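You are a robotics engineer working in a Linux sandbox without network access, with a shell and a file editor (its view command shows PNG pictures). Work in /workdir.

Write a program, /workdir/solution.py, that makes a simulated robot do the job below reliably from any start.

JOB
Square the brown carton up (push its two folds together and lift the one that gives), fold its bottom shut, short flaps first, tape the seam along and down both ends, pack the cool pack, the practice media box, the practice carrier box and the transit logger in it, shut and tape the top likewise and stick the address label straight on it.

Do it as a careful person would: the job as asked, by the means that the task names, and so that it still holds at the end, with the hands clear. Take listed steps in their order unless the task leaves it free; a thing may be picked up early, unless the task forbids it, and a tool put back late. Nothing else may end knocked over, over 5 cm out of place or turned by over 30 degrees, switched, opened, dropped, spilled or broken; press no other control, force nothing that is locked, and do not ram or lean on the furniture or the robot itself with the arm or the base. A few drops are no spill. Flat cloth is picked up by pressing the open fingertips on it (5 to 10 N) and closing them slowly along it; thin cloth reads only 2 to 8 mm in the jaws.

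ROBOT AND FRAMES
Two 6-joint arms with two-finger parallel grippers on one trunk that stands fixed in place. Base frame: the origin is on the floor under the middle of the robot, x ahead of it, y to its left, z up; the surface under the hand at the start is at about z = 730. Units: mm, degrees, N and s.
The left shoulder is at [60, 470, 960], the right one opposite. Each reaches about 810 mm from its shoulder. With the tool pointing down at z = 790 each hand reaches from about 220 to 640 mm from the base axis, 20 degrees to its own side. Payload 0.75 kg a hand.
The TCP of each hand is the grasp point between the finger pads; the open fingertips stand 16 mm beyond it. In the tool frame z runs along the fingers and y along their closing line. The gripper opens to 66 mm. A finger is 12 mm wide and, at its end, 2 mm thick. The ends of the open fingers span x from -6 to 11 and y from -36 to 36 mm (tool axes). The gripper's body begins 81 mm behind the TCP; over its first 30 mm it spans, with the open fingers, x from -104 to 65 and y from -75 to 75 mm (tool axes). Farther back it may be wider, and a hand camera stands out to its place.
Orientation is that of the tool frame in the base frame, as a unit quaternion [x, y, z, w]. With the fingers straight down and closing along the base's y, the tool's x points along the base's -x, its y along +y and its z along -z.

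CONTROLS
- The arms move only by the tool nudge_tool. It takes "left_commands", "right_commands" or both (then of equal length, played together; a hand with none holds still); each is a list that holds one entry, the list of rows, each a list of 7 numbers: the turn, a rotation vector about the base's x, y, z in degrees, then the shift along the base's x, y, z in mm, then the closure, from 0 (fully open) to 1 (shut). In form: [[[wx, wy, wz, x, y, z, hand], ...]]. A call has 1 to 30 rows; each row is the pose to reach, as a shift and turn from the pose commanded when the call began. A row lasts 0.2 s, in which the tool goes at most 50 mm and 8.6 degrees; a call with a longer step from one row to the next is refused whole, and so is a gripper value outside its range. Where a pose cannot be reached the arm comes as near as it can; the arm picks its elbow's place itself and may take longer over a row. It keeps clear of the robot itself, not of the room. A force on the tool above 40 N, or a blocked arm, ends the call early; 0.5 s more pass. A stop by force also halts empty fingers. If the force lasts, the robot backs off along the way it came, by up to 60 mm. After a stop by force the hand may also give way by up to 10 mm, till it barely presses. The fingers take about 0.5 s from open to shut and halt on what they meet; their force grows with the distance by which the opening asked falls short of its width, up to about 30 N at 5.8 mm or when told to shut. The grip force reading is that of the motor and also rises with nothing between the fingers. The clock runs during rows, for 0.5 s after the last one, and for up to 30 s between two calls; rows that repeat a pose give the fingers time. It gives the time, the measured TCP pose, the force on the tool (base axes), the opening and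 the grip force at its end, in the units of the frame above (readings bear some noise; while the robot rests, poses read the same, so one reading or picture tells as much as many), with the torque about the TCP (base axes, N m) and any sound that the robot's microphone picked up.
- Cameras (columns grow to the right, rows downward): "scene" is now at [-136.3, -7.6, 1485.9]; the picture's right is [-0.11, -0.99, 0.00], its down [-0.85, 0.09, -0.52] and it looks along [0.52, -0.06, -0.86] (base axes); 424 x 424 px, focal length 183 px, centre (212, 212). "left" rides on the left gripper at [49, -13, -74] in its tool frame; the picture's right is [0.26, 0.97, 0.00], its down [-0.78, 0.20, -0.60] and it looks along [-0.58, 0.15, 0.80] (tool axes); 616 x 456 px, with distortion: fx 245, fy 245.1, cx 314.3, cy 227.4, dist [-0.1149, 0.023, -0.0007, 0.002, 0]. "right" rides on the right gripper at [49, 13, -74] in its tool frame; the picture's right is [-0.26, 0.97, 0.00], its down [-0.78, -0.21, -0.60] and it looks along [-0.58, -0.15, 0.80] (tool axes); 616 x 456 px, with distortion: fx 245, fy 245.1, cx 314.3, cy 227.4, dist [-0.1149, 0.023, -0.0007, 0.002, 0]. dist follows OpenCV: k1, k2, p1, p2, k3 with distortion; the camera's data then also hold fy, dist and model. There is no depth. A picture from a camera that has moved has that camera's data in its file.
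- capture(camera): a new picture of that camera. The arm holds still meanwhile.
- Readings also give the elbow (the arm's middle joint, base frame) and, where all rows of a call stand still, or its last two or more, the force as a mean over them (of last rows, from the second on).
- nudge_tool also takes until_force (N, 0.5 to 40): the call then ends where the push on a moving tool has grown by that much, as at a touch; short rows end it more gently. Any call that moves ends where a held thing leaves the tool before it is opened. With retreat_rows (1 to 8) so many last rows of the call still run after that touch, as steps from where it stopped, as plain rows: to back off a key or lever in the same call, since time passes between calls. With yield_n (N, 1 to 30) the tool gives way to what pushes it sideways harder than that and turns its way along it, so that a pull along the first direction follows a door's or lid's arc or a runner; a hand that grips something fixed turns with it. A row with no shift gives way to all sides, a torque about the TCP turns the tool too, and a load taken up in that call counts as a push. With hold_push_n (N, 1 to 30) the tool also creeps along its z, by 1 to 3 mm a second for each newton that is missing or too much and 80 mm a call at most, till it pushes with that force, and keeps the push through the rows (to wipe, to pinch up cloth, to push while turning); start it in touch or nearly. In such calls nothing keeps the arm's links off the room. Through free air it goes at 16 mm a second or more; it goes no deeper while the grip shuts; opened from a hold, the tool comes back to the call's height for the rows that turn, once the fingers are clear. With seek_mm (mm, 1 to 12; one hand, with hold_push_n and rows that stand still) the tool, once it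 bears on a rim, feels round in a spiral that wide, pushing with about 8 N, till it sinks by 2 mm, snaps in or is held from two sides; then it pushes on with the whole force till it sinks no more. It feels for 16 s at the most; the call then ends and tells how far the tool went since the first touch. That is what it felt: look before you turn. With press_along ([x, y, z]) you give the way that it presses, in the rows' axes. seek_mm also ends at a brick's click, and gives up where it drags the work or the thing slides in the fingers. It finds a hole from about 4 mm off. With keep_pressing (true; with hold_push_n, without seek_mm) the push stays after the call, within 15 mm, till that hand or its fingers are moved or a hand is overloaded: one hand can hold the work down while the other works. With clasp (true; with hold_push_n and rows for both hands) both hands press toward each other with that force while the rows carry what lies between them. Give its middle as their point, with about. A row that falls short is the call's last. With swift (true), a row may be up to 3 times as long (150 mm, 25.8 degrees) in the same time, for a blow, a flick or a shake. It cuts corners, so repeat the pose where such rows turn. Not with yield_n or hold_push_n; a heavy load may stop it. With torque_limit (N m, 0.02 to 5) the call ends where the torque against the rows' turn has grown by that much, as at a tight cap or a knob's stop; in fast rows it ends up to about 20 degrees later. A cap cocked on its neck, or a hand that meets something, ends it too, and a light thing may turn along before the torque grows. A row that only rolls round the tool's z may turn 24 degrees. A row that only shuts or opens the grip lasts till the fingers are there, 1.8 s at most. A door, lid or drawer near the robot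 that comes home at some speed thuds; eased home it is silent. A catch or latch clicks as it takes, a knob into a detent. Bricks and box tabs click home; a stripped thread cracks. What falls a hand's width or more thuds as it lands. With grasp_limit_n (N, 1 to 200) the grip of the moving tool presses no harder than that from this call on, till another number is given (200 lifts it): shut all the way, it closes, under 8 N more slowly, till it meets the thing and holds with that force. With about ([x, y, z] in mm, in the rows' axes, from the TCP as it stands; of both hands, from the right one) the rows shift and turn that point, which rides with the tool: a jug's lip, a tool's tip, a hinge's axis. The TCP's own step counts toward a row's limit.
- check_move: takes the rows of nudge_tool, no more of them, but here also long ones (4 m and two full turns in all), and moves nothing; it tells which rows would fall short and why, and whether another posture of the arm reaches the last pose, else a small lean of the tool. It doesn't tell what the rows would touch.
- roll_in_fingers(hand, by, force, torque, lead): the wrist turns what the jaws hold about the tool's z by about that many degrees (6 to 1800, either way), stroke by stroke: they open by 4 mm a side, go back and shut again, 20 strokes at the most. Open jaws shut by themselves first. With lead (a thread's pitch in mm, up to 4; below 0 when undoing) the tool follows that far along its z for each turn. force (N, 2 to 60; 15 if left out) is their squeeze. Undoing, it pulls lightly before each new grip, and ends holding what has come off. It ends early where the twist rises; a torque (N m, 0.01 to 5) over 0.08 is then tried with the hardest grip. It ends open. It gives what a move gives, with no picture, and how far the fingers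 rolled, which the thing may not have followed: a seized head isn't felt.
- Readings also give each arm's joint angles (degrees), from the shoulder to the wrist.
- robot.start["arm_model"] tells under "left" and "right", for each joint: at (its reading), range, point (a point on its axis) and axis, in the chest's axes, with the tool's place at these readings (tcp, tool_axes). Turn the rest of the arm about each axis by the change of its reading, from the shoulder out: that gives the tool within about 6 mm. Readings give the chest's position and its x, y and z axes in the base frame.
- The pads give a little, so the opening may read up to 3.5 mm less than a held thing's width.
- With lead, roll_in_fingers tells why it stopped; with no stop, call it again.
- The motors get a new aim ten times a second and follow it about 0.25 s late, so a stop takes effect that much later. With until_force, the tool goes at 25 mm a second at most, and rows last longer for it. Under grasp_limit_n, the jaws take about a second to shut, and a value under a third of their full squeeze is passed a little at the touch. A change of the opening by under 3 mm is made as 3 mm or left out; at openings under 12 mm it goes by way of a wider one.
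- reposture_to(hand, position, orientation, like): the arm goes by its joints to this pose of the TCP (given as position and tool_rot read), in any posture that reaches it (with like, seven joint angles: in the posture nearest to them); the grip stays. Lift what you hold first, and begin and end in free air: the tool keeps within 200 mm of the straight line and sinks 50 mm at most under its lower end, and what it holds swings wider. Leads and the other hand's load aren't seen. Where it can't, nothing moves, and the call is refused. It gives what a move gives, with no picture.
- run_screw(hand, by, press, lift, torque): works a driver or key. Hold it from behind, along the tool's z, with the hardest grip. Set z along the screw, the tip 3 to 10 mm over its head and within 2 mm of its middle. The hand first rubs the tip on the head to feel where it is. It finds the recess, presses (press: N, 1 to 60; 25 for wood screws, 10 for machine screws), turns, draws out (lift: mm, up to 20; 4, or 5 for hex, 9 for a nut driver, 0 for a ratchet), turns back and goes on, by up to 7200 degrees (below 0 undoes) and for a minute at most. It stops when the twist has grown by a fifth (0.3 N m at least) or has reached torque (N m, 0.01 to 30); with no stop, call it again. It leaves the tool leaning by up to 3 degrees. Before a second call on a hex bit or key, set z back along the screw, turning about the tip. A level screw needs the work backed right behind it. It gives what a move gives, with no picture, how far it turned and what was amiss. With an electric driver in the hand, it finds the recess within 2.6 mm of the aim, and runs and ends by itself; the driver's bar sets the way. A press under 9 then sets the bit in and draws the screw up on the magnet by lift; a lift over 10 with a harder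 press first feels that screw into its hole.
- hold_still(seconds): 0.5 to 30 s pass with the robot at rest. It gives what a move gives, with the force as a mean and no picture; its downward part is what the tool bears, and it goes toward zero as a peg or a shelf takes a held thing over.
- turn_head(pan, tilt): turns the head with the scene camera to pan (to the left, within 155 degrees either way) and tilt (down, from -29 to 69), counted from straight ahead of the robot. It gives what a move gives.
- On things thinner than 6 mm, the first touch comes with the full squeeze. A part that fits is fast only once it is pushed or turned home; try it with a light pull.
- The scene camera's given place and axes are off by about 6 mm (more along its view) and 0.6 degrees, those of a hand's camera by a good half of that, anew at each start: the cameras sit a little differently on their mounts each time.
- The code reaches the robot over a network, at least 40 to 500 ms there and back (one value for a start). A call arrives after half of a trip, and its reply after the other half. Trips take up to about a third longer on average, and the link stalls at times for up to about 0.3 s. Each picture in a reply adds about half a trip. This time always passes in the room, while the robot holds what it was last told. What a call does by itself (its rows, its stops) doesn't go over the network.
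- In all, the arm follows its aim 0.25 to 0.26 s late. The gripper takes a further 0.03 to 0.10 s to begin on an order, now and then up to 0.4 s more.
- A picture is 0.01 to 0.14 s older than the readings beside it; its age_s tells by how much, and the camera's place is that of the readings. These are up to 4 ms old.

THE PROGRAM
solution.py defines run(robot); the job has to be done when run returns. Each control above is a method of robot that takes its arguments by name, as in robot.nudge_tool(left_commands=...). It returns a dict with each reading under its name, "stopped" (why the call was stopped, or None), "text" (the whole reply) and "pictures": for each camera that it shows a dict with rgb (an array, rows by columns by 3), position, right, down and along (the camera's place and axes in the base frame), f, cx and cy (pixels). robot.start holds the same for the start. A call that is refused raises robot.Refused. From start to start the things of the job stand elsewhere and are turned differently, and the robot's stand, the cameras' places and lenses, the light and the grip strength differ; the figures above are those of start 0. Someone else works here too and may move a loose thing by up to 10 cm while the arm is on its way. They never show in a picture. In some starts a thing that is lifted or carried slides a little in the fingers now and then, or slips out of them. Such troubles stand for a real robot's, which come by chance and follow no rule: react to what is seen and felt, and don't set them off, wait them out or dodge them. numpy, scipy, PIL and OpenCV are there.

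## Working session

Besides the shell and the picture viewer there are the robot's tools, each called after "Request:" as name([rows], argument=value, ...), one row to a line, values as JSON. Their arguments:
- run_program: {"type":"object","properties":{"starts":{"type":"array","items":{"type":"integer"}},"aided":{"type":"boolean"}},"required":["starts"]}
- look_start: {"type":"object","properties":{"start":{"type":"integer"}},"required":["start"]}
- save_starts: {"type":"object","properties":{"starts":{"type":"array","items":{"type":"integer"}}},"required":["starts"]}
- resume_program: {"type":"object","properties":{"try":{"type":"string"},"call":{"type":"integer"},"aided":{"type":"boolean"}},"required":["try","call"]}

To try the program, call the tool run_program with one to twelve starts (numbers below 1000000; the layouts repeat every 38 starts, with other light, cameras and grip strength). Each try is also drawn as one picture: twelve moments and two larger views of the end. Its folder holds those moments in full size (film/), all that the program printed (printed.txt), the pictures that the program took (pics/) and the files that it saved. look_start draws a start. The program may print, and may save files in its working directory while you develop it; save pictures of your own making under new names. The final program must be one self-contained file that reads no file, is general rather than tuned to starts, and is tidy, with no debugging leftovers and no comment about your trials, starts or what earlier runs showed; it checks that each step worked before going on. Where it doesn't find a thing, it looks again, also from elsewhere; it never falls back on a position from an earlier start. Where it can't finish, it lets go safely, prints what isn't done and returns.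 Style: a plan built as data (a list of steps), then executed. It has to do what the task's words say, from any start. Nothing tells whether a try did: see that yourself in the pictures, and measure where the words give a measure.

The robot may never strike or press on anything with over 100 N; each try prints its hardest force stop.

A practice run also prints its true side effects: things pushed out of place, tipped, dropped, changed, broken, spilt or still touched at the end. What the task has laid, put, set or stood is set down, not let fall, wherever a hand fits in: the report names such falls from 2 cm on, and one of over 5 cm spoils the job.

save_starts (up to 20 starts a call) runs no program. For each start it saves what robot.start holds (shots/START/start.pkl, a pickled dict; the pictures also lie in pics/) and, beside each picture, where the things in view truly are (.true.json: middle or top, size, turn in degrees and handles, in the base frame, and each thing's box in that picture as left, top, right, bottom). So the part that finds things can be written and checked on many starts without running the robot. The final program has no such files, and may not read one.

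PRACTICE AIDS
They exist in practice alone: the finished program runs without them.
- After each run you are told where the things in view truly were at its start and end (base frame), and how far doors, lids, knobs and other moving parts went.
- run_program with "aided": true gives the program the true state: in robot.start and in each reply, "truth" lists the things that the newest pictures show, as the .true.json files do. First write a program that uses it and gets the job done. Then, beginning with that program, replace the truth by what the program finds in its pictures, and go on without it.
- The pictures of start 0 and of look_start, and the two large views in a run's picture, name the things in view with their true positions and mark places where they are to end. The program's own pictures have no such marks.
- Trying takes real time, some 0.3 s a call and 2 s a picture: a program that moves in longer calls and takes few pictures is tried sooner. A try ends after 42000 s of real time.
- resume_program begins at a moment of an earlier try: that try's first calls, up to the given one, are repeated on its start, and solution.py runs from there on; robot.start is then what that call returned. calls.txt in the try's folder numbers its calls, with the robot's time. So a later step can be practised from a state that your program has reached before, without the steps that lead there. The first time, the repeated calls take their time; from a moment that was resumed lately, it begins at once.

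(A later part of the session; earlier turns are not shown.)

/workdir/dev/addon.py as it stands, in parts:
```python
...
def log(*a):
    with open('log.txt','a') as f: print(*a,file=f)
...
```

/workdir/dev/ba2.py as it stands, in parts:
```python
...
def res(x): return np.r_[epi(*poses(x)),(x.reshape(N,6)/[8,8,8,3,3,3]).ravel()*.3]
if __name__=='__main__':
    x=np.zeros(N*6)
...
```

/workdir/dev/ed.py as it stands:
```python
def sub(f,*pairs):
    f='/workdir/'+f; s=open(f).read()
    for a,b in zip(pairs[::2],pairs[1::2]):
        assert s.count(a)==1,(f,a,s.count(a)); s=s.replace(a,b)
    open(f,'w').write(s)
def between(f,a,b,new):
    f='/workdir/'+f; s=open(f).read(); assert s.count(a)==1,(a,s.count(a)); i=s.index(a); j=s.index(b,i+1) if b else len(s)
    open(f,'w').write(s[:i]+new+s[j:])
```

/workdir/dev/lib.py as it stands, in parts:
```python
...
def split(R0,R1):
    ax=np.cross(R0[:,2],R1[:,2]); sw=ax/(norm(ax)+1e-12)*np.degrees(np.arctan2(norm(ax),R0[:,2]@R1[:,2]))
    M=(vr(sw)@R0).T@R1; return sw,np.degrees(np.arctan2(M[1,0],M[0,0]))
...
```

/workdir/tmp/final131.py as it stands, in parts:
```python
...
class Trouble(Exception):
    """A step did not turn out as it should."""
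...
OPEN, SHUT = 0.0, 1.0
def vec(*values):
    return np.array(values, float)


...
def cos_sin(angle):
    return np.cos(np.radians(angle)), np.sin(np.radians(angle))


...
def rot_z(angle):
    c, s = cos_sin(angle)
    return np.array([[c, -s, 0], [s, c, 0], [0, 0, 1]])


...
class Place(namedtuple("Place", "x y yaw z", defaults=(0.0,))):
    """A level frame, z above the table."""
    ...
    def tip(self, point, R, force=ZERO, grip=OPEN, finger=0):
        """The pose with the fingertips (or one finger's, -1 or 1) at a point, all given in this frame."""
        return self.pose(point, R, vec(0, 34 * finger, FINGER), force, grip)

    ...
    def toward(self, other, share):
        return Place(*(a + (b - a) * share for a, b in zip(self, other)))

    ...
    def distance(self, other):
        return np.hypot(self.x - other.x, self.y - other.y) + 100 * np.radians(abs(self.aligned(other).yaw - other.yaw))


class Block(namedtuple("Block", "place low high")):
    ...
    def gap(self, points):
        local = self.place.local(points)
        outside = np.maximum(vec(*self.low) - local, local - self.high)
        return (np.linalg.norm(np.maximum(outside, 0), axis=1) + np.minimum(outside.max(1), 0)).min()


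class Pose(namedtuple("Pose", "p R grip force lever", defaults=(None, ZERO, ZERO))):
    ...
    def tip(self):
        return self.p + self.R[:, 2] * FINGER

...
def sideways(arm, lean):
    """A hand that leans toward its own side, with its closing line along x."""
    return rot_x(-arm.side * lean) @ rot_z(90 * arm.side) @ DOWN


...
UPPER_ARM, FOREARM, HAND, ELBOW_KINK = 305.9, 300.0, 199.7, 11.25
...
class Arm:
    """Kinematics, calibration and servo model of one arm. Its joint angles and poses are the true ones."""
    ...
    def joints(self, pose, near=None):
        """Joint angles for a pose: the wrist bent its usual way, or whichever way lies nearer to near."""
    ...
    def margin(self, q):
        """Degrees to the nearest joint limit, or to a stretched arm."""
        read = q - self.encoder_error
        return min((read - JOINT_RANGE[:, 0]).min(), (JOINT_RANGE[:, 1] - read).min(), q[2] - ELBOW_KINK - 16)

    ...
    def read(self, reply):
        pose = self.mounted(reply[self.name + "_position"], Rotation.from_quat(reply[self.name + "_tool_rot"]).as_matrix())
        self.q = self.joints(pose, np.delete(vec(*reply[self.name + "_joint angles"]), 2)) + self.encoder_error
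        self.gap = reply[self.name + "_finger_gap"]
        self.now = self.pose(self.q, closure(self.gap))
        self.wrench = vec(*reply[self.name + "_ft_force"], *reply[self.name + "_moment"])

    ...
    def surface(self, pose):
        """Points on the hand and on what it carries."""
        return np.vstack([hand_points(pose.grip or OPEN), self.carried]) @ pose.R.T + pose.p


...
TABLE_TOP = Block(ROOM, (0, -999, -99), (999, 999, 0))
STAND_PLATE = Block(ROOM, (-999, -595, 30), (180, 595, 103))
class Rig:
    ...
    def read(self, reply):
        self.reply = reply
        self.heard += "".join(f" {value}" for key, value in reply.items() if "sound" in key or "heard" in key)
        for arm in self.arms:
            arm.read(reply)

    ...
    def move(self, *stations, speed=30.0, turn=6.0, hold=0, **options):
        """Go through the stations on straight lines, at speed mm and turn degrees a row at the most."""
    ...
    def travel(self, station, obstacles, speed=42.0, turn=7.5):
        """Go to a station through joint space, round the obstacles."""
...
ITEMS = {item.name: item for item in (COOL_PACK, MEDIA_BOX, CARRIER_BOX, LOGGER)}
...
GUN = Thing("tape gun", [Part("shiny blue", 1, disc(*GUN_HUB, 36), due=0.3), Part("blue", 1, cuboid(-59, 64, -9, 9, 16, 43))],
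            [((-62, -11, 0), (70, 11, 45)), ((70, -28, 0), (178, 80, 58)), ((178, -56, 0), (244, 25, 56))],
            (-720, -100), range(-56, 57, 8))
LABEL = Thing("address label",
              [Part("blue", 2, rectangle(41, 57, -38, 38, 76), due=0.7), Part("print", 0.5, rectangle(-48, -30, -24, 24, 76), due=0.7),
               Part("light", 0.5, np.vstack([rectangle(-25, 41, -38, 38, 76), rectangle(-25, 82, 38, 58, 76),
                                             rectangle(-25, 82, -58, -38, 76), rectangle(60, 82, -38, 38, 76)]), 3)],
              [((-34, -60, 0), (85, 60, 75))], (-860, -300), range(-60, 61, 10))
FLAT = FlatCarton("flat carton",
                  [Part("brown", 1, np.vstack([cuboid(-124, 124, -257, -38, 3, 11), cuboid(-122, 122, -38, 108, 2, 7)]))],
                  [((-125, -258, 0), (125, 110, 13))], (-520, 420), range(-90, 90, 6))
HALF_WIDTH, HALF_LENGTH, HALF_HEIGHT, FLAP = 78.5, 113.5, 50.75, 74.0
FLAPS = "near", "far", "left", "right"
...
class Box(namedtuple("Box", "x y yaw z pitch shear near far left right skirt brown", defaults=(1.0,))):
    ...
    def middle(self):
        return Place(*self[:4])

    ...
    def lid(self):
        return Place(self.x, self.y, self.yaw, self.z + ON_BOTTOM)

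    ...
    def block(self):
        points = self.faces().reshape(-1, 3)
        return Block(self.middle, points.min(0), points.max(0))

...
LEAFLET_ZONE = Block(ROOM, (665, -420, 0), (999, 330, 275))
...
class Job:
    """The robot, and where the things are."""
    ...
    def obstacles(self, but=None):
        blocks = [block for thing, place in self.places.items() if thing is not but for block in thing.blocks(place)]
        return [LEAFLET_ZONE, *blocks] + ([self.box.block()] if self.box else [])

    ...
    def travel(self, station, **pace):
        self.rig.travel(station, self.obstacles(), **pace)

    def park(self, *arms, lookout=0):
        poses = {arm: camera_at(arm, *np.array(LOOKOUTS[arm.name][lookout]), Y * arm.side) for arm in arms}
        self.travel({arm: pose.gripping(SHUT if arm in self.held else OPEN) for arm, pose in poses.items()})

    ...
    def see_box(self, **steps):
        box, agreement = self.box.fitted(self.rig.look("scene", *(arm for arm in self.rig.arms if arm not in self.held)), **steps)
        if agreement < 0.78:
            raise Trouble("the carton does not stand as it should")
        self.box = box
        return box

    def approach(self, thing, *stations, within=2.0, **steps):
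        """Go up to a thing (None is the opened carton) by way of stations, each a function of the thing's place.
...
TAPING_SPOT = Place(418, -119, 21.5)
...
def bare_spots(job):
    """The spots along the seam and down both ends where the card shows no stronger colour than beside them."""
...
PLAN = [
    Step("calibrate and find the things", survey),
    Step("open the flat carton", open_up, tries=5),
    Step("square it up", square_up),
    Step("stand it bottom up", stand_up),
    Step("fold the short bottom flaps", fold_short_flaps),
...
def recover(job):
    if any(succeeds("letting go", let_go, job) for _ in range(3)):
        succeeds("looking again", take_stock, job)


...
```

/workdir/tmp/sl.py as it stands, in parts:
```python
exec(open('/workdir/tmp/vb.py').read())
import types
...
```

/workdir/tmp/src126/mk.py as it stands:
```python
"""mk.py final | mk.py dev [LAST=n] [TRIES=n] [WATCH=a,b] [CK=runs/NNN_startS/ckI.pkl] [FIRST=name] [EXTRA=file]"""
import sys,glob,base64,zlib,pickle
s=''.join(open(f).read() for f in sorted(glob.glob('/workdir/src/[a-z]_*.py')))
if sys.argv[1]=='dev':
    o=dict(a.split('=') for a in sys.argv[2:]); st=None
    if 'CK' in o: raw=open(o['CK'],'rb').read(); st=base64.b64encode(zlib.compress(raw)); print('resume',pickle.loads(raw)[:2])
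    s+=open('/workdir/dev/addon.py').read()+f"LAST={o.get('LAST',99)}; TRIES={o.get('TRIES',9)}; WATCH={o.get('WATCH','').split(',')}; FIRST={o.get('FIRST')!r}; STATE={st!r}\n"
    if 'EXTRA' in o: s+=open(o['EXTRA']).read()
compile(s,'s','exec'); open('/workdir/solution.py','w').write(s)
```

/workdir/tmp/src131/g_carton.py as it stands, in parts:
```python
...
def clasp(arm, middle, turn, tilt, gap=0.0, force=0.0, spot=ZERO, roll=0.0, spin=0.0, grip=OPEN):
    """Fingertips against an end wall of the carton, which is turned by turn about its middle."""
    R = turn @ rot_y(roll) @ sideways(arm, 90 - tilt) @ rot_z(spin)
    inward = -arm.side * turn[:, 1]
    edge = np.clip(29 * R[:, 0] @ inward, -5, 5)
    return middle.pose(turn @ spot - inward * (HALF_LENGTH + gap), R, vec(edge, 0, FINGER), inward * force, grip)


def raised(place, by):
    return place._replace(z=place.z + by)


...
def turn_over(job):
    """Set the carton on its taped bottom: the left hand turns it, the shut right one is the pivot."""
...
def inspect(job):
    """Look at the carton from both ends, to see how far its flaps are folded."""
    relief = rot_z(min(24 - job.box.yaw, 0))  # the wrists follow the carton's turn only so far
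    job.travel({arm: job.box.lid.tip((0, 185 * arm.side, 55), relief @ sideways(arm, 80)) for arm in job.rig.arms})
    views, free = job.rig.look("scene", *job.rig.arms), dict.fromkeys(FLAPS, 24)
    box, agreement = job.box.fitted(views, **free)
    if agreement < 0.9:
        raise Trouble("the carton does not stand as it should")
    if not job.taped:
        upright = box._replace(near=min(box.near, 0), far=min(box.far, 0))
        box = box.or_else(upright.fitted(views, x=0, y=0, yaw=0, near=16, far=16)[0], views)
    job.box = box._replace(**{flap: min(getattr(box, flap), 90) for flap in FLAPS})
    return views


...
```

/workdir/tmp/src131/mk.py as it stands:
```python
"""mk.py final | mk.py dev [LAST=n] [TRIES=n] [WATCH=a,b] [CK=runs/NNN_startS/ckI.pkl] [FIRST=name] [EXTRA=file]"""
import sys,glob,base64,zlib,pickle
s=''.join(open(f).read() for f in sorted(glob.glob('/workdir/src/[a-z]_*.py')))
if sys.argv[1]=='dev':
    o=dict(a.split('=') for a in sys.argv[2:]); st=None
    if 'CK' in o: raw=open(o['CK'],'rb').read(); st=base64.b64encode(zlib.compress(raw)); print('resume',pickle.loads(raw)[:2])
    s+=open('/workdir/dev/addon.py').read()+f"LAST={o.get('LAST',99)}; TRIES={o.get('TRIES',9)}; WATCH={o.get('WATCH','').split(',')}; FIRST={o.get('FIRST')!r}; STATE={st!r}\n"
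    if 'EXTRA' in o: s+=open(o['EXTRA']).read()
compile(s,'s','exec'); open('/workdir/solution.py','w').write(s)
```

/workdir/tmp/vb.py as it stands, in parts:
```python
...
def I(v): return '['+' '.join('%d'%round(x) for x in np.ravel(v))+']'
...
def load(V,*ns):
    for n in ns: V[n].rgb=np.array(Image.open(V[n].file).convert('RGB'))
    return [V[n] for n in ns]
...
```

```bash
cd /workdir && python3 - <<'E'
exec(open('dev/ed.py').read())
between('src/g_carton.py','def slide_box(job, spot, within):','def turn_over(job):','''def on_end_wall(arm, box, middle, gap, tilt, roll, spin):
    return clasp(arm, middle, rot_z(box.shear), tilt, gap, 0 if gap else 6, Z * (33 - abs(roll) / 2), roll, spin)


def sliding_hold(job, arm, spot):
    """The hand's tilt, roll and spin that keep the arm off its stops and the hand off the other things all the way."""
    start, end = job.box.middle, spot._replace(z=job.box.z)
    stops = [(raised(start, 70), 55), *((start.toward(end, share), 10) for share in np.linspace(0, 1, 7)), (raised(end, 70), 55)]
    usual, blocks = vec(16, 10, 180) if arm.side > 0 else vec(26, 0, 180), [TABLE_TOP, STAND_PLATE, *job.obstacles()[:-1]]

    def room(pose):
        q, points = arm.joints(pose), arm.surface(pose)
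        return min(10, arm.margin(q), (q[2] - ELBOW_KINK) / 2 - 12, q[4] - 14, *(block.gap(points) + 3 for block in blocks))

    def merit(hold):
        return min(room(on_end_wall(arm, job.box, *stop, *hold)) for stop in stops) - abs(hold - usual) @ (0.06, 0.04, 0.01)

    changes = itertools.product((0, 12, 24, 36), (0, 15, -15, 30, -30, -45), (0, -180))
    return max((usual + change for change in changes), key=merit)


def slide_box(job, spot, within):
    """Slide the standing carton to a spot."""
    rig, holds = job.rig, {}

    def hands(middle, gap=0.0):
        return {arm: on_end_wall(arm, job.box, middle, gap, *hold) for arm, hold in holds.items()}

    def above(box):
        holds.update({arm: sliding_hold(job, arm, spot) for arm in rig.arms})
        return hands(raised(box.middle, 70), 55)

    for _ in range(3):
        if job.box.middle.distance(spot) < within:
            return
        start = job.approach(None, above, lambda box: hands(box.middle, 22)).middle
        end = spot._replace(z=start.z)
        rig.move(hands(start), speed=6)
        rig.move(hands(raised(start, 3)), hands(raised(end, 3)), speed=8, turn=2)
        rig.move(hands(end), speed=5)
        rig.move(hands(end, 25), hands(raised(end, 70), 55), speed=15)
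        job.box = job.box._replace(**end._asdict())
        job.see_box()
    if job.box.middle.distance(spot) > 2 * within:
        raise Trouble("the carton does not slide to its spot")


''')
E
cat > tmp/rm.py <<'E'
exec(open('/workdir/tmp/vb.py').read())
import time
THINGS={t.name:t for t in (*ITEMS.values(),GUN,LABEL,FLAT)}
def grow(o):
    k,v=o
    if k=='raw': return v
    if k=='thing': return THINGS[v]
    if k=='arm': return v
    if k=='dict': return {grow(a):grow(b) for a,b in v}
    v=[grow(x) for x in v]; return {'tuple':tuple,'list':list,'set':set}[k](v) if k in('tuple','list','set') else globals()[k](*v)
def jobof(f):
    name,n,yaw,shift,state=pickle.load(open(f,'rb')); job=Job.__new__(Job); vars(job).update(grow(state[0])); arms=[Arm('left'),Arm('right')]
    for a,d in zip(arms,state[1:]): vars(a).update(grow(d))
    return job,arms
def worst(job,arm,spot,hold):
    start,end=job.box.middle,spot._replace(z=job.box.z)
    stops=[(raised(start,70),55),*((start.toward(end,s),g) for s in np.linspace(0,1,21) for g in (0,25)),(raised(end,70),55)]
    P=[on_end_wall(arm,job.box,*s,*hold) for s in stops]; Q=[arm.joints(p) for p in P]
    return min(arm.margin(q) for q in Q),min(q[2]-ELBOW_KINK for q in Q),min(b.gap(arm.surface(p)) for p in P for b in [TABLE_TOP,STAND_PLATE,*job.obstacles()[:-1]])
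if __name__=='__main__':
  runs=sorted(glob.glob('/workdir/runs/1[12]*/ck18.pkl'))[-14:]
  for r in runs:
    row=[]
    for ck in ('ck7','ck18'):
        try: job,arms=jobof(r.replace('ck18',ck))
        except Exception as e: continue
        t=time.time()
        for a in arms:
            h=sliding_hold(job,a,TAPING_SPOT); row.append(I(h)+I(worst(job,a,TAPING_SPOT,h)))
    print(r.split('/')[-2],*row,'%.2f'%(time.time()-t))
E
python3 tmp/rm.py
```

```text
121_start240 [16 10 180][28 101 101] [26 0 180][32 73 76] [16 10 180][17 101 32] [38 0 180][25 69 25] 0.44
121_start242 [16 10 180][20 102 93] [26 0 180][30 69 70] [16 10 180][11 100 32] [26 0 180][19 67 2] 0.43
121_start244 [16 10 180][17 104 85] [26 0 180][27 64 58] [16 10 180][15 101 32] [26 0 180][20 69 8] 0.44
121_start247 [16 10 180][22 102 96] [26 0 180][31 71 72] [16 10 180][12 100 32] [38 0 180][26 69 25] 0.43
125_start20 [16 10 180][23 101 102] [26 0 180][33 74 76] [16 10 180][11 100 32] [38 0 180][25 69 15] 0.44
125_start266 [16 10 180][21 101 102] [26 0 180][30 73 76] [16 10 180][11 100 32] [38 0 180][27 72 25] 0.43
125_start271 [16 10 180][19 103 89] [26 0 180][29 67 63] [16 10 180][13 100 32] [38 0 180][27 71 15] 0.44
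125_start272 [16 10 180][25 101 96] [26 0 180][32 74 76] [16 10 180][14 100 32] [38 0 180][26 70 25] 0.43
125_start274 [16 10 180][25 101 90] [26 0 180][31 74 76] [16 10 180][13 101 32] [38 0 180][25 69 16] 0.44
125_start276 [16 10 180][26 101 98] [26 0 180][32 73 76] [16 10 180][14 101 32] [38 0 180][25 69 25] 0.43
125_start58 [16 10 180][24 100 97] [26 0 180][32 73 76] [16 10 180][12 100 32] [38 0 180][25 68 15] 0.44
125_start64 [16 10 180][22 102 83] [26 0 180][31 71 72] [16 10 180][12 100 32] [38 0 180][25 68 16] 0.44
125_start65 [16 10 180][24 102 92] [26 0 180][31 70 70] [16 10 180][15 101 32] [38 0 180][25 69 25] 0.44
125_start96 [16 10 180][21 102 90] [26 0 180][31 70 71] [16 10 180][12 100 32] [38 0 180][26 70 15] 0.44
```

```bash
cd /workdir && cat > tmp/rm2.py <<'E'
__name__='x'
exec(open('/workdir/tmp/rm.py').read())
for ck in ('ck8','ck19'):
  job,arms=jobof(f'/workdir/runs/125_start20/{ck}.pkl'); print(ck,I(job.places[GUN]),I(job.box))
  for yaw in (-10,32,43,58):
    for x in (350,420,470,520):
        row=[]
        for y in (-160,-110,0):
            job.box=job.box._replace(x=x,y=y,yaw=yaw)
            row.append(' '.join('%-14s%-12s'%(I(h),I(worst(job,a,TAPING_SPOT,h))) for a in arms for h in [sliding_hold(job,a,TAPING_SPOT)]))
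        print(yaw,x,'|'.join(row))
E
python3 tmp/rm2.py
```

```text
ck8 [270 -363 8 0] [414 -107 19 126 0 4 90 90 90 90 126 1]
-10 350 [16 10 180]   [14 82 83]   [26 0 180]    [26 60 50]  |[16 10 180]   [14 91 83]   [26 0 180]    [26 60 50]  |[16 10 180]   [14 104 83]  [26 0 180]    [26 60 50]  
-10 420 [16 10 180]   [14 65 83]   [26 0 180]    [26 60 50]  |[16 10 180]   [14 75 83]   [26 0 180]    [26 60 50]  |[16 10 180]   [14 89 83]   [26 0 180]    [26 60 50]  
-10 470 [16 10 180]   [14 50 83]   [26 0 180]    [26 60 50]  |[16 10 180]   [14 61 83]   [26 0 180]    [26 60 50]  |[16 10 180]   [14 76 83]   [26 0 180]    [26 60 50]  
-10 520 [16 -5 0]     [6 34 41]    [26 0 180]    [26 60 50]  |[16 10 180]   [10 41 33]   [26 0 180]    [26 60 50]  |[16 10 180]   [14 60 33]   [26 0 180]    [26 60 50]  
32 350 [28 40 180]   [8 96 23]    [26 0 180]    [20 60 50]  |[28 40 180]   [12 96 23]   [26 0 180]    [24 60 50]  |[28 25 180]   [13 98 29]   [26 0 180]    [22 52 50]  
32 420 [28 40 180]   [25 93 74]   [26 -15 180]  [19 44 15]  |[28 40 180]   [29 96 74]   [26 -30 180]  [13 52 20]  |[16 25 180]   [15 103 52]  [26 -30 180]  [13 43 20]  
32 470 [16 40 180]   [12 89 84]   [50 -30 180]  [20 53 15]  |[16 25 180]   [10 99 85]   [50 -30 180]  [20 51 15]  |[16 10 180]   [10 104 83]  [62 -30 180]  [28 48 30]  
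32 520 [16 25 180]   [15 81 85]   [62 -30 180]  [25 41 -9]  |[16 10 180]   [11 92 83]   [62 -30 180]  [22 38 -9]  |[16 10 180]   [14 104 83]  [62 -30 180]  [1 17 -9]   
43 350 [40 -35 180]  [28 69 17]   [26 -15 180]  [16 50 24]  |[40 -35 180]  [35 84 17]   [26 -15 180]  [19 47 24]  |[40 -35 180]  [41 95 17]   [38 -30 180]  [15 53 62]  
43 420 [28 -35 180]  [17 76 12]   [50 -30 180]  [19 50 23]  |[28 -35 180]  [17 90 12]   [50 -30 180]  [20 47 23]  |[28 40 180]   [11 96 47]   [62 -30 180]  [27 43 42]  
43 470 [28 -35 180]  [17 72 45]   [62 -30 180]  [24 40 -8]  |[28 -35 180]  [17 86 45]   [62 -30 180]  [19 35 -8]  |[28 25 180]   [9 98 84]    [62 -45 180]  [-6 42 2]   
43 520 [52 10 180]   [27 54 134]  [62 -30 180]  [-6 10 -37] |[28 40 180]   [19 89 101]  [62 -30 180]  [-6 10 -37] |[16 40 180]   [11 101 84]  [62 -30 180]  [-6 10 -37] 
58 350 [40 -35 180]  [13 39 15]   [50 -30 180]  [13 49 50]  |[40 -35 180]  [24 61 15]   [50 -30 180]  [18 44 50]  |[40 -35 180]  [41 95 15]   [62 -45 0]    [29 56 38]  
58 420 [28 -35 180]  [16 52 6]    [62 -30 180]  [13 29 3]   |[28 -35 180]  [17 71 6]    [62 -30 180]  [3 19 3]    |[28 -35 180]  [17 101 6]   [62 -45 180]  [-7 20 6]   
58 470 [28 -35 180]  [14 49 24]   [62 -15 180]  [-6 10 -36] |[28 -35 180]  [17 68 24]   [62 -15 180]  [-6 10 -36] |[28 -35 180]  [17 98 24]   [62 -15 180]  [-6 10 -36] 
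58 520 [28 -35 180]  [11 43 50]   [62 -45 180]  [-7 10 -67] |[28 -35 180]  [17 63 50]   [62 -45 180]  [-7 10 -67] |[28 -35 180]  [17 94 50]   [62 -45 180]  [-7 10 -67] 
ck19 [270 -363 8 0] [422 -121 22 52 0 2 90 90 90 90 52 1]
-10 350 [16 10 180]   [11 76 32]   [38 0 180]    [22 69 15]  |[16 10 180]   [11 86 32]   [38 0 180]    [23 69 15]  |[16 10 180]   [11 100 32]  [38 0 180]    [25 69 15]  
-10 420 [16 10 180]   [10 58 32]   [38 0 180]    [25 69 15]  |[16 10 180]   [11 69 32]   [38 0 180]    [25 69 15]  |[16 10 180]   [11 83 32]   [38 0 180]    [25 69 15]  
-10 470 [28 -5 0]     [10 48 32]   [38 0 180]    [25 69 15]  |[28 10 180]   [10 50 54]   [38 0 180]    [25 69 15]  |[16 10 180]   [11 69 32]   [38 0 180]    [25 69 17]  
-10 520 [16 -35 180]  [-9 35 15]   [38 0 180]    [25 69 17]  |[28 -5 0]     [6 40 32]    [38 0 180]    [25 69 17]  |[28 10 180]   [11 50 21]   [38 0 180]    [25 69 17]  
32 350 [40 40 180]   [26 85 8]    [38 0 180]    [25 69 15]  |[40 40 180]   [26 85 8]    [38 0 180]    [25 69 15]  |[40 25 180]   [30 89 2]    [38 0 180]    [22 62 16]  
32 420 [28 25 180]   [15 91 40]   [38 0 180]    [17 47 17]  |[16 40 180]   [11 96 11]   [38 -15 180]  [20 58 6]   |[16 25 180]   [18 98 14]   [38 -15 180]  [14 48 6]   
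32 470 [16 25 180]   [9 85 20]    [62 -15 180]  [26 56 9]   |[16 25 180]   [14 96 20]   [62 -15 180]  [24 52 9]   |[16 25 180]   [23 98 20]   [62 -15 180]  [16 36 9]   
32 520 [16 10 180]   [9 78 32]    [62 -45 0]    [23 67 -7]  |[16 10 180]   [11 88 32]   [62 -45 180]  [-7 66 -8]  |[16 10 180]   [11 100 32]  [62 -45 180]  [-6 57 -8]  
43 350 [52 40 180]   [24 75 -2]   [38 0 180]    [20 54 13]  |[52 40 180]   [24 75 -2]   [38 0 180]    [18 50 13]  |[52 40 180]   [24 75 -2]   [38 -15 180]  [15 49 6]   
43 420 [40 40 180]   [23 85 33]   [50 -15 180]  [19 45 10]  |[40 40 180]   [25 85 33]   [62 -15 180]  [25 51 12]  |[28 40 180]   [14 92 26]   [50 -30 180]  [7 44 0]    
43 470 [40 -35 180]  [17 63 24]   [62 -30 180]  [12 52 -2]  |[28 40 180]   [11 92 27]   [62 -30 180]  [12 48 -2]  |[28 25 180]   [13 95 40]   [62 -30 180]  [12 32 -2]  
43 520 [28 40 180]   [17 75 27]   [62 -45 180]  [-7 44 -41] |[28 40 180]   [21 86 27]   [62 -45 180]  [-6 42 -41] |[16 40 180]   [15 96 11]   [62 -45 180]  [-6 25 -41] 
58 350 [52 -5 180]   [23 60 -10]  [50 -15 180]  [20 46 11]  |[52 -5 180]   [31 76 -10]  [62 -15 180]  [26 52 12]  |[52 -5 180]   [36 86 -10]  [50 -30 180]  [7 35 0]    
58 420 [40 25 180]   [-6 79 1]    [62 -30 180]  [12 43 2]   |[40 40 180]   [-7 85 -1]   [62 -30 180]  [12 37 2]   |[52 40 180]   [21 75 21]   [62 -15 180]  [-6 10 -8]  
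58 470 [40 -35 180]  [4 36 9]     [62 -45 180]  [-7 30 -39] |[40 -35 180]  [15 59 9]    [62 -45 180]  [-7 24 -39] |[40 -35 180]  [29 91 9]    [62 -45 180]  [-7 10 -39] 
58 520 [28 -35 180]  [5 44 1]     [62 0 180]    [-6 10 -92] |[40 -35 180]  [12 53 29]   [62 0 180]    [-6 10 -92] |[40 40 180]   [16 85 33]   [62 0 180]    [-6 10 -92] 
```

```bash
cd /workdir && python3 - <<'E'
exec(open('dev/ed.py').read())
sub('src/g_carton.py','''    return clasp(arm, middle, rot_z(box.shear), tilt, gap, 0 if gap else 6, Z * (33 - abs(roll) / 2), roll, spin)
''','''    """A hand that is spun so that only one finger would touch is shut."""
    grip = SHUT if spin % 180 else OPEN
    return clasp(arm, middle, rot_z(box.shear), tilt, gap, 0 if gap else 6, Z * (33 - abs(roll) / 2), roll, spin, grip)
''','itertools.product((0, 12, 24, 36), (0, 15, -15, 30, -30, -45), (0, -180))','itertools.product((0, 12, 24), (0, 15, -15, 30, -30, -45, -60), (0, 45, -45, 180))')
E
cat > tmp/rm2.py <<'E'
__name__='x'
exec(open('/workdir/tmp/rm.py').read())
for ck in ('ck8','ck19'):
  job,arms=jobof(f'/workdir/runs/125_start20/{ck}.pkl'); print(ck,I(job.places[GUN]),I(job.box))
  for x,y,yaw in ((437,-121,31),(456,-120,41),(471,-121,43),(475,-115,51),(490,-110,58),(515,-120,21),(500,-60,30),(330,-120,21),(420,-200,21),(390,-110,0),(465,-40,3),(365,60,3),(275,-40,3)):
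        job.box=job.box._replace(x=x,y=y,yaw=yaw); t=time.time()
        print(x,y,yaw,' '.join('%-14s%-12s'%(I(h),I(worst(job,a,TAPING_SPOT,h))) for a in arms for h in [sliding_hold(job,a,TAPING_SPOT)]),'%.1f'%(time.time()-t))
E
python3 tmp/rm2.py; for r in runs/1[12]*_start*/log.txt; do grep -B3 -E "^== (8|19) " $r | grep "  box" | awk '{printf "%s %s %s; ", $2,$3,$4}'; done | fold -w 220
```

```text
ck8 [270 -363 8 0] [414 -107 19 126 0 4 90 90 90 90 126 1]
437 -121 31 [16 40 180]   [12 101 70]  [26 -30 180]  [13 47 12]   1.0
456 -120 41 [28 40 180]   [9 96 79]    [50 -60 135]  [23 61 13]   1.0
471 -121 43 [28 -35 180]  [17 83 45]   [50 -60 180]  [-1 51 -9]   1.0
475 -115 51 [28 -35 180]  [17 76 35]   [50 -30 225]  [-6 10 -41]  1.0
490 -110 58 [28 -35 180]  [17 66 36]   [50 -30 180]  [-6 10 -64]  1.0
515 -120 21 [16 10 180]   [14 86 83]   [50 -30 180]  [20 58 16]   1.0
500 -60 30 [16 10 180]   [14 104 83]  [50 -60 135]  [24 66 11]   1.0
330 -120 21 [16 25 180]   [10 103 18]  [26 0 180]    [26 60 50]   1.0
420 -200 21 [16 10 180]   [13 86 83]   [26 0 180]    [21 59 50]   1.0
390 -110 0 [16 10 180]   [14 95 83]   [26 0 180]    [26 60 50]   1.0
465 -40 3 [16 10 180]   [14 92 83]   [26 0 180]    [26 60 50]   1.0
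365 60 3 [16 10 180]   [14 104 83]  [26 0 180]    [26 60 50]   1.0
275 -40 3 [16 10 180]   [14 104 30]  [26 0 180]    [26 60 50]   1.0
ck19 [270 -363 8 0] [422 -121 22 52 0 2 90 90 90 90 52 1]
437 -121 31 [16 25 180]   [10 98 20]   [38 -15 180]  [18 54 6]    0.7
456 -120 41 [28 40 180]   [13 92 27]   [50 -30 135]  [6 46 3]     0.7
471 -121 43 [28 40 180]   [11 92 27]   [50 -45 135]  [13 48 -10]  0.7
475 -115 51 [40 -35 180]  [19 67 19]   [50 -60 180]  [0 32 -34]   0.7
490 -110 58 [40 -35 180]  [14 57 19]   [50 -60 180]  [-13 10 -71] 0.7
515 -120 21 [16 10 180]   [11 82 32]   [50 -30 225]  [24 68 16]   0.7
500 -60 30 [16 10 180]   [11 100 32]  [50 -30 225]  [17 51 -3]   0.7
330 -120 21 [28 25 180]   [27 95 13]   [38 0 180]    [25 69 15]   0.7
420 -200 21 [16 10 180]   [11 83 32]   [38 0 180]    [25 69 15]   0.7
390 -110 0 [16 10 180]   [11 90 32]   [38 0 180]    [25 69 15]   0.7
465 -40 3 [16 10 180]   [11 87 32]   [38 0 180]    [25 69 17]   0.7
365 60 3 [16 10 180]   [11 100 32]  [38 0 180]    [25 69 16]   0.7
275 -40 3 [16 25 135]   [25 99 9]    [38 0 180]    [25 69 15]   0.7
[413 -131 21; [402 -115 19; [406 -114 20; [403 -115 18; [403 -117 19; [403 -122 18; [406 -114 20; [402 -115 19; [410 -114 20; [402 -121 17; [404 -115 19; [400 -117 20; [404 -117 18; [395 -111 18; [404 -115 19; [410 -113 
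22; [403 -114 19; [406 -118 20; [410 -114 22; [406 -117 20; [410 -112 21; [410 -111 22; [403 -117 19; [425 -119 22; [421 -116 20; [432 -113 25; [424 -115 23; [428 -117 26; [428 -118 24; [428 -111 24; [424 -114 23; [425 -
112 21; [425 -113 21; [428 -113 23; [422 -115 20; [422 -119 22; [424 -121 21; [420 -117 19; [421 -112 22; [428 -120 23; [425 -114 22; [422 -118 22; [424 -114 21; [422 -117 22; [420 -115 21; [420 -116 20; [424 -111 22; [4
21 -117 20; [426 -114 22; [422 -118 22; [422 -117 20; [423 -117 22; [432 -115 24; [424 -116 23; [428 -112 24; [425 -115 23; [429 -111 22; [423 -116 21; [414 -107 19; [422 -121 22; [419 -116 21; [422 -117 20; [423 -113 22
; [424 -115 22; [423 -114 22; [421 -116 21; [424 -115 21; [423 -116 22; [425 -116 22; [422 -116 21; [437 -115 27; [421 -119 21; [428 -115 21; [426 -115 24; [426 -114 22; [424 -116 24; [423 -114 22; [422 -120 22; 
```

```bash
cd /workdir && python3 - <<'E'
exec(open('dev/ed.py').read())
between('src/g_carton.py','def on_end_wall(','def turn_over(job):','''def on_end_wall(job, arm, middle, gap, tilt, roll, spin):
    """A far carton is taken by its near part. A hand that is spun so that only one finger would touch is shut."""
    nearer = np.clip((job.box.x + HALF_LENGTH * abs(cos_sin(job.box.yaw)[1]) - 480) / 2, 0, 30)
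    spot, gap = vec(-nearer, 0, 33 - abs(roll) / 2), min(gap, 30) if job.taped else gap
    return clasp(arm, middle, rot_z(job.box.shear), tilt, gap, 0 if gap else 6, spot, roll, spin, SHUT if spin % 180 else OPEN)


def sliding_hold(job, arm, spot):
    """The hand's tilt, roll and spin that keep the arm off its stops and the hand off the other things all the way."""
    start, end = job.box.middle, spot._replace(z=job.box.z)
    stops = [(raised(start, 70), 55), *((start.toward(end, share), 10) for share in np.linspace(0, 1, 7)), (raised(end, 70), 55)]
    usual, blocks = vec(16, 10, 180) if arm.side > 0 else vec(26, 0, 180), [TABLE_TOP, STAND_PLATE, *job.obstacles()[:-1]]

    def room(pose):
        q, points = arm.joints(pose), arm.surface(pose)
        return min(10, arm.margin(q), (q[2] - ELBOW_KINK) / 2 - 12, q[4] - 14, *(block.gap(points) / 2 + 6 for block in blocks))

    def merit(hold):
        return min(room(on_end_wall(job, arm, *stop, *hold)) for stop in stops) - abs(hold - usual) @ (0.06, 0.04, 0.03)

    changes = itertools.product((0, 12, 24), (0, 15, -15, 30, -30, -45, -60), (0, 45, -45))
    return max((usual + change for change in changes), key=merit)


def slide_box(job, spot, within):
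    """Slide the standing carton to a spot."""
    rig, holds = job.rig, {}

    def hands(middle, gap=0.0):
        return {arm: on_end_wall(job, arm, middle, gap, *hold) for arm, hold in holds.items()}

    def above(box):
        holds.update({arm: sliding_hold(job, arm, spot) for arm in rig.arms})
        return hands(raised(box.middle, 70), 55)

    for _ in range(3):
        if job.box.middle.distance(spot) < within:
            return
        start = job.approach(None, above, lambda box: hands(box.middle, 22)).middle
        end = spot._replace(z=start.z)
        rig.move(hands(start), speed=6)
        rig.move(hands(raised(start, 3)), hands(raised(end, 3)), speed=8, turn=2)
        rig.move(hands(end), speed=5)
        rig.move(hands(end, 25), hands(raised(end, 70), 55), speed=15)
        job.box = job.box._replace(**end._asdict())
        job.see_box()
    if job.box.middle.distance(spot) > 2 * within:
        raise Trouble("the carton does not slide to its spot")


''')
sub('tmp/rm.py','on_end_wall(arm,job.box,*s,*hold)','on_end_wall(job,arm,*s,*hold)')
E
python3 tmp/rm2.py; python3 - <<'E'
import json,glob
xs=[]
for f in sorted(glob.glob('/workdir/shots/*/pics/*scene.true.json'))[:60]:
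    d=json.load(open(f))
    T=d if isinstance(d,list) else d.get('things',d.get('truth'))
    for t in T:
        if 'leaflet' in t['name'] or 'sheet' in t['name'] or 'instruction' in t['name']: xs.append((t['name'][:12],t.get('centre'),t.get('size'),t.get('yaw')))
print(len(xs)); print(*xs[:6],sep='\n')
E
```

```text
ck8 [270 -363 8 0] [414 -107 19 126 0 4 90 90 90 90 126 1]
437 -121 31 [16 40 180]   [10 101 64]  [26 -15 180]  [17 47 8]    0.8
456 -120 41 [28 -35 180]  [23 83 22]   [50 -30 180]  [17 52 30]   0.8
471 -121 43 [28 -35 180]  [24 79 26]   [50 -30 180]  [16 42 11]   0.8
475 -115 51 [28 -35 180]  [24 69 20]   [50 -60 135]  [14 46 -4]   0.8
490 -110 58 [28 -35 180]  [19 58 21]   [50 -30 180]  [-6 10 -50]  0.8
515 -120 21 [16 10 180]   [10 89 64]   [38 -15 180]  [24 51 11]   0.8
500 -60 30 [16 10 180]   [10 105 64]  [38 -30 180]  [11 46 9]    0.8
330 -120 21 [16 25 180]   [10 103 18]  [26 0 180]    [26 63 56]   0.8
420 -200 21 [16 10 180]   [13 86 83]   [26 0 180]    [24 63 56]   0.8
390 -110 0 [16 10 180]   [14 95 83]   [26 0 180]    [26 63 56]   0.8
465 -40 3 [16 10 180]   [14 92 83]   [26 0 180]    [26 63 56]   0.8
365 60 3 [16 10 180]   [14 104 83]  [26 0 180]    [26 63 56]   0.8
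275 -40 3 [16 10 180]   [14 104 30]  [26 0 180]    [26 63 56]   0.8
ck19 [270 -363 8 0] [422 -121 22 52 0 2 90 90 90 90 52 1]
437 -121 31 [16 40 180]   [14 97 11]   [50 0 180]    [21 52 17]   0.6
456 -120 41 [40 40 180]   [27 88 33]   [50 -15 225]  [18 48 13]   0.6
471 -121 43 [40 -35 180]  [20 71 14]   [50 -30 135]  [10 52 15]   0.6
475 -115 51 [40 -35 180]  [16 61 8]    [50 -45 135]  [8 44 -9]    0.6
490 -110 58 [40 -35 180]  [9 48 8]     [50 -60 180]  [-10 15 -35] 0.6
515 -120 21 [16 10 180]   [9 85 30]    [50 0 180]    [19 49 9]    0.6
500 -60 30 [16 10 180]   [9 102 30]   [50 -15 225]  [18 50 11]   0.6
330 -120 21 [28 25 180]   [27 95 13]   [38 0 180]    [25 71 15]   0.6
420 -200 21 [16 10 180]   [11 83 32]   [38 0 180]    [25 71 15]   0.6
390 -110 0 [16 10 180]   [11 90 32]   [38 0 180]    [25 71 15]   0.6
465 -40 3 [16 10 180]   [11 87 32]   [38 0 180]    [25 71 17]   0.6
365 60 3 [16 10 180]   [11 100 32]  [38 0 180]    [25 71 16]   0.6
275 -40 3 [16 40 180]   [21 96 11]   [38 0 180]    [25 71 15]   0.6
2
('carton leafl', [707.0, -206.0, 863.0], [420.0, 193.0, 265.0], -89.0)
('carton leafl', [707.0, -206.0, 863.0], [420.0, 193.0, 265.0], -89.0)
```

```bash
cd /workdir && python3 - <<'E'
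exec(open('dev/ed.py').read())
sub('src/g_carton.py','''    return max((usual + change for change in changes), key=merit)
''','''    hold = max((usual + change for change in changes), key=merit)
    if merit(hold) < -7:
        raise Trouble("the carton is out of reach")
    return hold
''','''    relief = rot_z(min(24 - job.box.yaw, 0))  # the wrists follow the carton's turn only so far
    job.travel({arm: job.box.lid.tip((0, 185 * arm.side, 55), relief @ sideways(arm, 80)) for arm in job.rig.arms})
''','''    def lookout(arm):
        """The hand follows the carton's turn only so far as the wrist goes and the elbow stays bent."""
        turns = min(24 - job.box.yaw, 0) + arm.side * np.arange(0, 41, 10)
        poses = [job.box.lid.tip((0, 185 * arm.side, 55), rot_z(turn) @ sideways(arm, 80)) for turn in turns]
        return max(poses, key=lambda pose: min(arm.joints(pose)[2], ELBOW_KINK + 30))

    job.travel({arm: lookout(arm) for arm in job.rig.arms})
''')
E
cat > tmp/rm3.py <<'E'
__name__='x'
exec(open('/workdir/tmp/rm.py').read())
for ck in ('ck8','ck19'):
  job,arms=jobof(f'/workdir/runs/125_start20/{ck}.pkl'); print(ck,I(job.places[GUN]),I(job.box))
  for x,y,yaw in ((422,-118,22),(432,-113,25),(437,-121,31),(456,-120,41),(471,-121,43),(475,-115,51),(490,-110,58),(515,-120,21),(500,-60,30)):
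        job.box=job.box._replace(x=x,y=y,yaw=yaw); arm=arms[1]
        turns = min(24 - job.box.yaw, 0) + arm.side * np.arange(0, 41, 10)
        poses = [job.box.lid.tip((0, 185 * arm.side, 55), rot_z(turn) @ sideways(arm, 80)) for turn in turns]
        try: h=sliding_hold(job,arm,TAPING_SPOT)
        except Trouble as t: h=t
        print(x,y,yaw,[I((arm.joints(p)[2]-ELBOW_KINK,arm.margin(arm.joints(p)),LEAFLET_ZONE.gap(arm.surface(p)))) for p in poses],h)
E
python3 tmp/rm3.py
```

```text
ck8 [270 -363 8 0] [414 -107 19 126 0 4 90 90 90 90 126 1]
422 -118 22 ['[65 22 56]', '[76 31 73]', '[87 39 94]', '[96 45 112]', '[105 50 130]'] [ 26.   0. 180.]
432 -113 25 ['[55 20 34]', '[68 30 51]', '[79 36 71]', '[90 41 90]', '[99 46 108]'] [ 26.   0. 180.]
437 -121 31 ['[45 18 11]', '[60 26 29]', '[72 32 49]', '[84 38 68]', '[93 43 86]'] [ 26. -15. 180.]
456 -120 41 ['[10 -6 -34]', '[40 15 -17]', '[57 24 4]', '[70 31 23]', '[81 37 41]'] [ 50. -30. 180.]
471 -121 43 ['[10 -6 -51]', '[27 9 -36]', '[48 19 -16]', '[63 27 3]', '[75 33 21]'] [ 50. -30. 180.]
475 -115 51 ['[10 -6 -56]', '[10 -6 -54]', '[37 14 -38]', '[55 23 -18]', '[68 30 0]'] [ 50. -60. 135.]
490 -110 58 ['[10 -6 -68]', '[10 -6 -56]', '[10 -6 -56]', '[41 16 -46]', '[57 24 -27]'] the carton is out of reach
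515 -120 21 ['[18 2 -33]', '[43 17 -14]', '[59 25 6]', '[72 32 24]', '[83 38 43]'] [ 38. -15. 180.]
500 -60 30 ['[10 -6 -49]', '[29 10 -32]', '[50 20 -11]', '[64 28 8]', '[76 34 26]'] [ 38. -30. 180.]
ck19 [270 -363 8 0] [422 -121 22 52 0 2 90 90 90 90 52 1]
422 -118 22 ['[65 20 56]', '[76 25 73]', '[87 30 94]', '[97 34 112]', '[105 38 130]'] [ 38.   0. 180.]
432 -113 25 ['[55 15 34]', '[68 21 51]', '[79 27 71]', '[90 31 90]', '[99 36 108]'] [ 38.   0. 180.]
437 -121 31 ['[45 10 11]', '[60 18 29]', '[73 24 49]', '[84 29 68]', '[94 33 85]'] [ 50.   0. 180.]
456 -120 41 ['[10 -7 -34]', '[40 8 -17]', '[57 16 4]', '[70 22 22]', '[81 28 40]'] [ 50. -15. 225.]
471 -121 43 ['[10 -7 -53]', '[27 2 -36]', '[48 12 -16]', '[63 19 3]', '[75 25 21]'] [ 50. -30. 135.]
475 -115 51 ['[10 -7 -75]', '[10 -7 -58]', '[37 6 -38]', '[55 15 -19]', '[68 21 -1]'] [ 50. -45. 135.]
490 -110 58 ['[10 -6 -103]', '[10 -7 -86]', '[10 -7 -66]', '[41 8 -47]', '[57 16 -29]'] the carton is out of reach
515 -120 21 ['[18 -3 -33]', '[43 10 -14]', '[59 17 6]', '[72 23 24]', '[83 28 42]'] [ 50.   0. 180.]
500 -60 30 ['[10 -7 -49]', '[29 3 -32]', '[50 13 -11]', '[64 20 7]', '[76 25 25]'] [ 50. -15. 225.]
```

```bash
cd /workdir && python3 - <<'E'
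exec(open('dev/ed.py').read())
sub('src/g_carton.py','''        """The hand follows the carton's turn only so far as the wrist goes and the elbow stays bent."""
''','''        """The hand follows the carton's turn only so far as the wrist goes and it stays short of the leaflet."""
''','min(arm.joints(pose)[2], ELBOW_KINK + 30))','min(LEAFLET_ZONE.gap(arm.surface(pose)), 0))')
E
cat > dev/x_shift.py <<'E'

def shove(job):
    spots=[(437,-121,31),(456,-120,41),(471,-121,43),(475,-115,50),(505,-120,21),(490,-70,30),(471,-121,43),(465,-118,46)]
    s=Place(*spots[int(abs(job.gun_home.x)*1000+7*(job.box.z<80))%len(spots)]); log('SHOVE',s)
    box=job.box
    try: _slide(job,s,25,True)
    except Trouble as t: log('!! shove',t); recover(job)
    log('SHOVED',I(job.box[:3])); job.box=box
    log('bare?',all(bare_spots(job) for _ in range(2)))
    job.box = job.box._replace(**dict.fromkeys(FLAPS, 90))
def _slide(job,spot,within,_):
    rig=job.rig; box=job.box
    job.box=box._replace(x=spot.x,y=spot.y,yaw=spot.yaw); holds={arm:sliding_hold(job,arm,box.middle) for arm in rig.arms}; job.box=box
    def hands(middle,gap=0.0): return {arm:on_end_wall(job,arm,middle,gap,*hold) for arm,hold in holds.items()}
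    start=job.approach(None,lambda b:hands(raised(b.middle,70),55),lambda b:hands(b.middle,22)).middle; end=spot._replace(z=start.z)
    job.box=job.box._replace(**end._asdict())
    rig.move(hands(start,22),speed=6); rig.move(hands(start),speed=6); rig.move(hands(raised(start,3)),hands(raised(end,3)),speed=8,turn=2); rig.move(hands(end),speed=5); rig.move(hands(end,25),hands(raised(end,70),55),speed=15)
    job.see_box(); job.park(*rig.arms)
def shove_and_back(job,*a):
    if not job.attempt: shove(job)
    slide_box(job,*a)
_hold=sliding_hold
def sliding_hold(job,arm,spot): h=_hold(job,arm,spot); log('  hold',arm.name,I(h)); return h
for _i in (8,19): PLAN[_i]=PLAN[_i]._replace(action=shove_and_back)
E
python3 src/mk.py dev EXTRA=dev/x_shift.py
```

```text
(no output)
```

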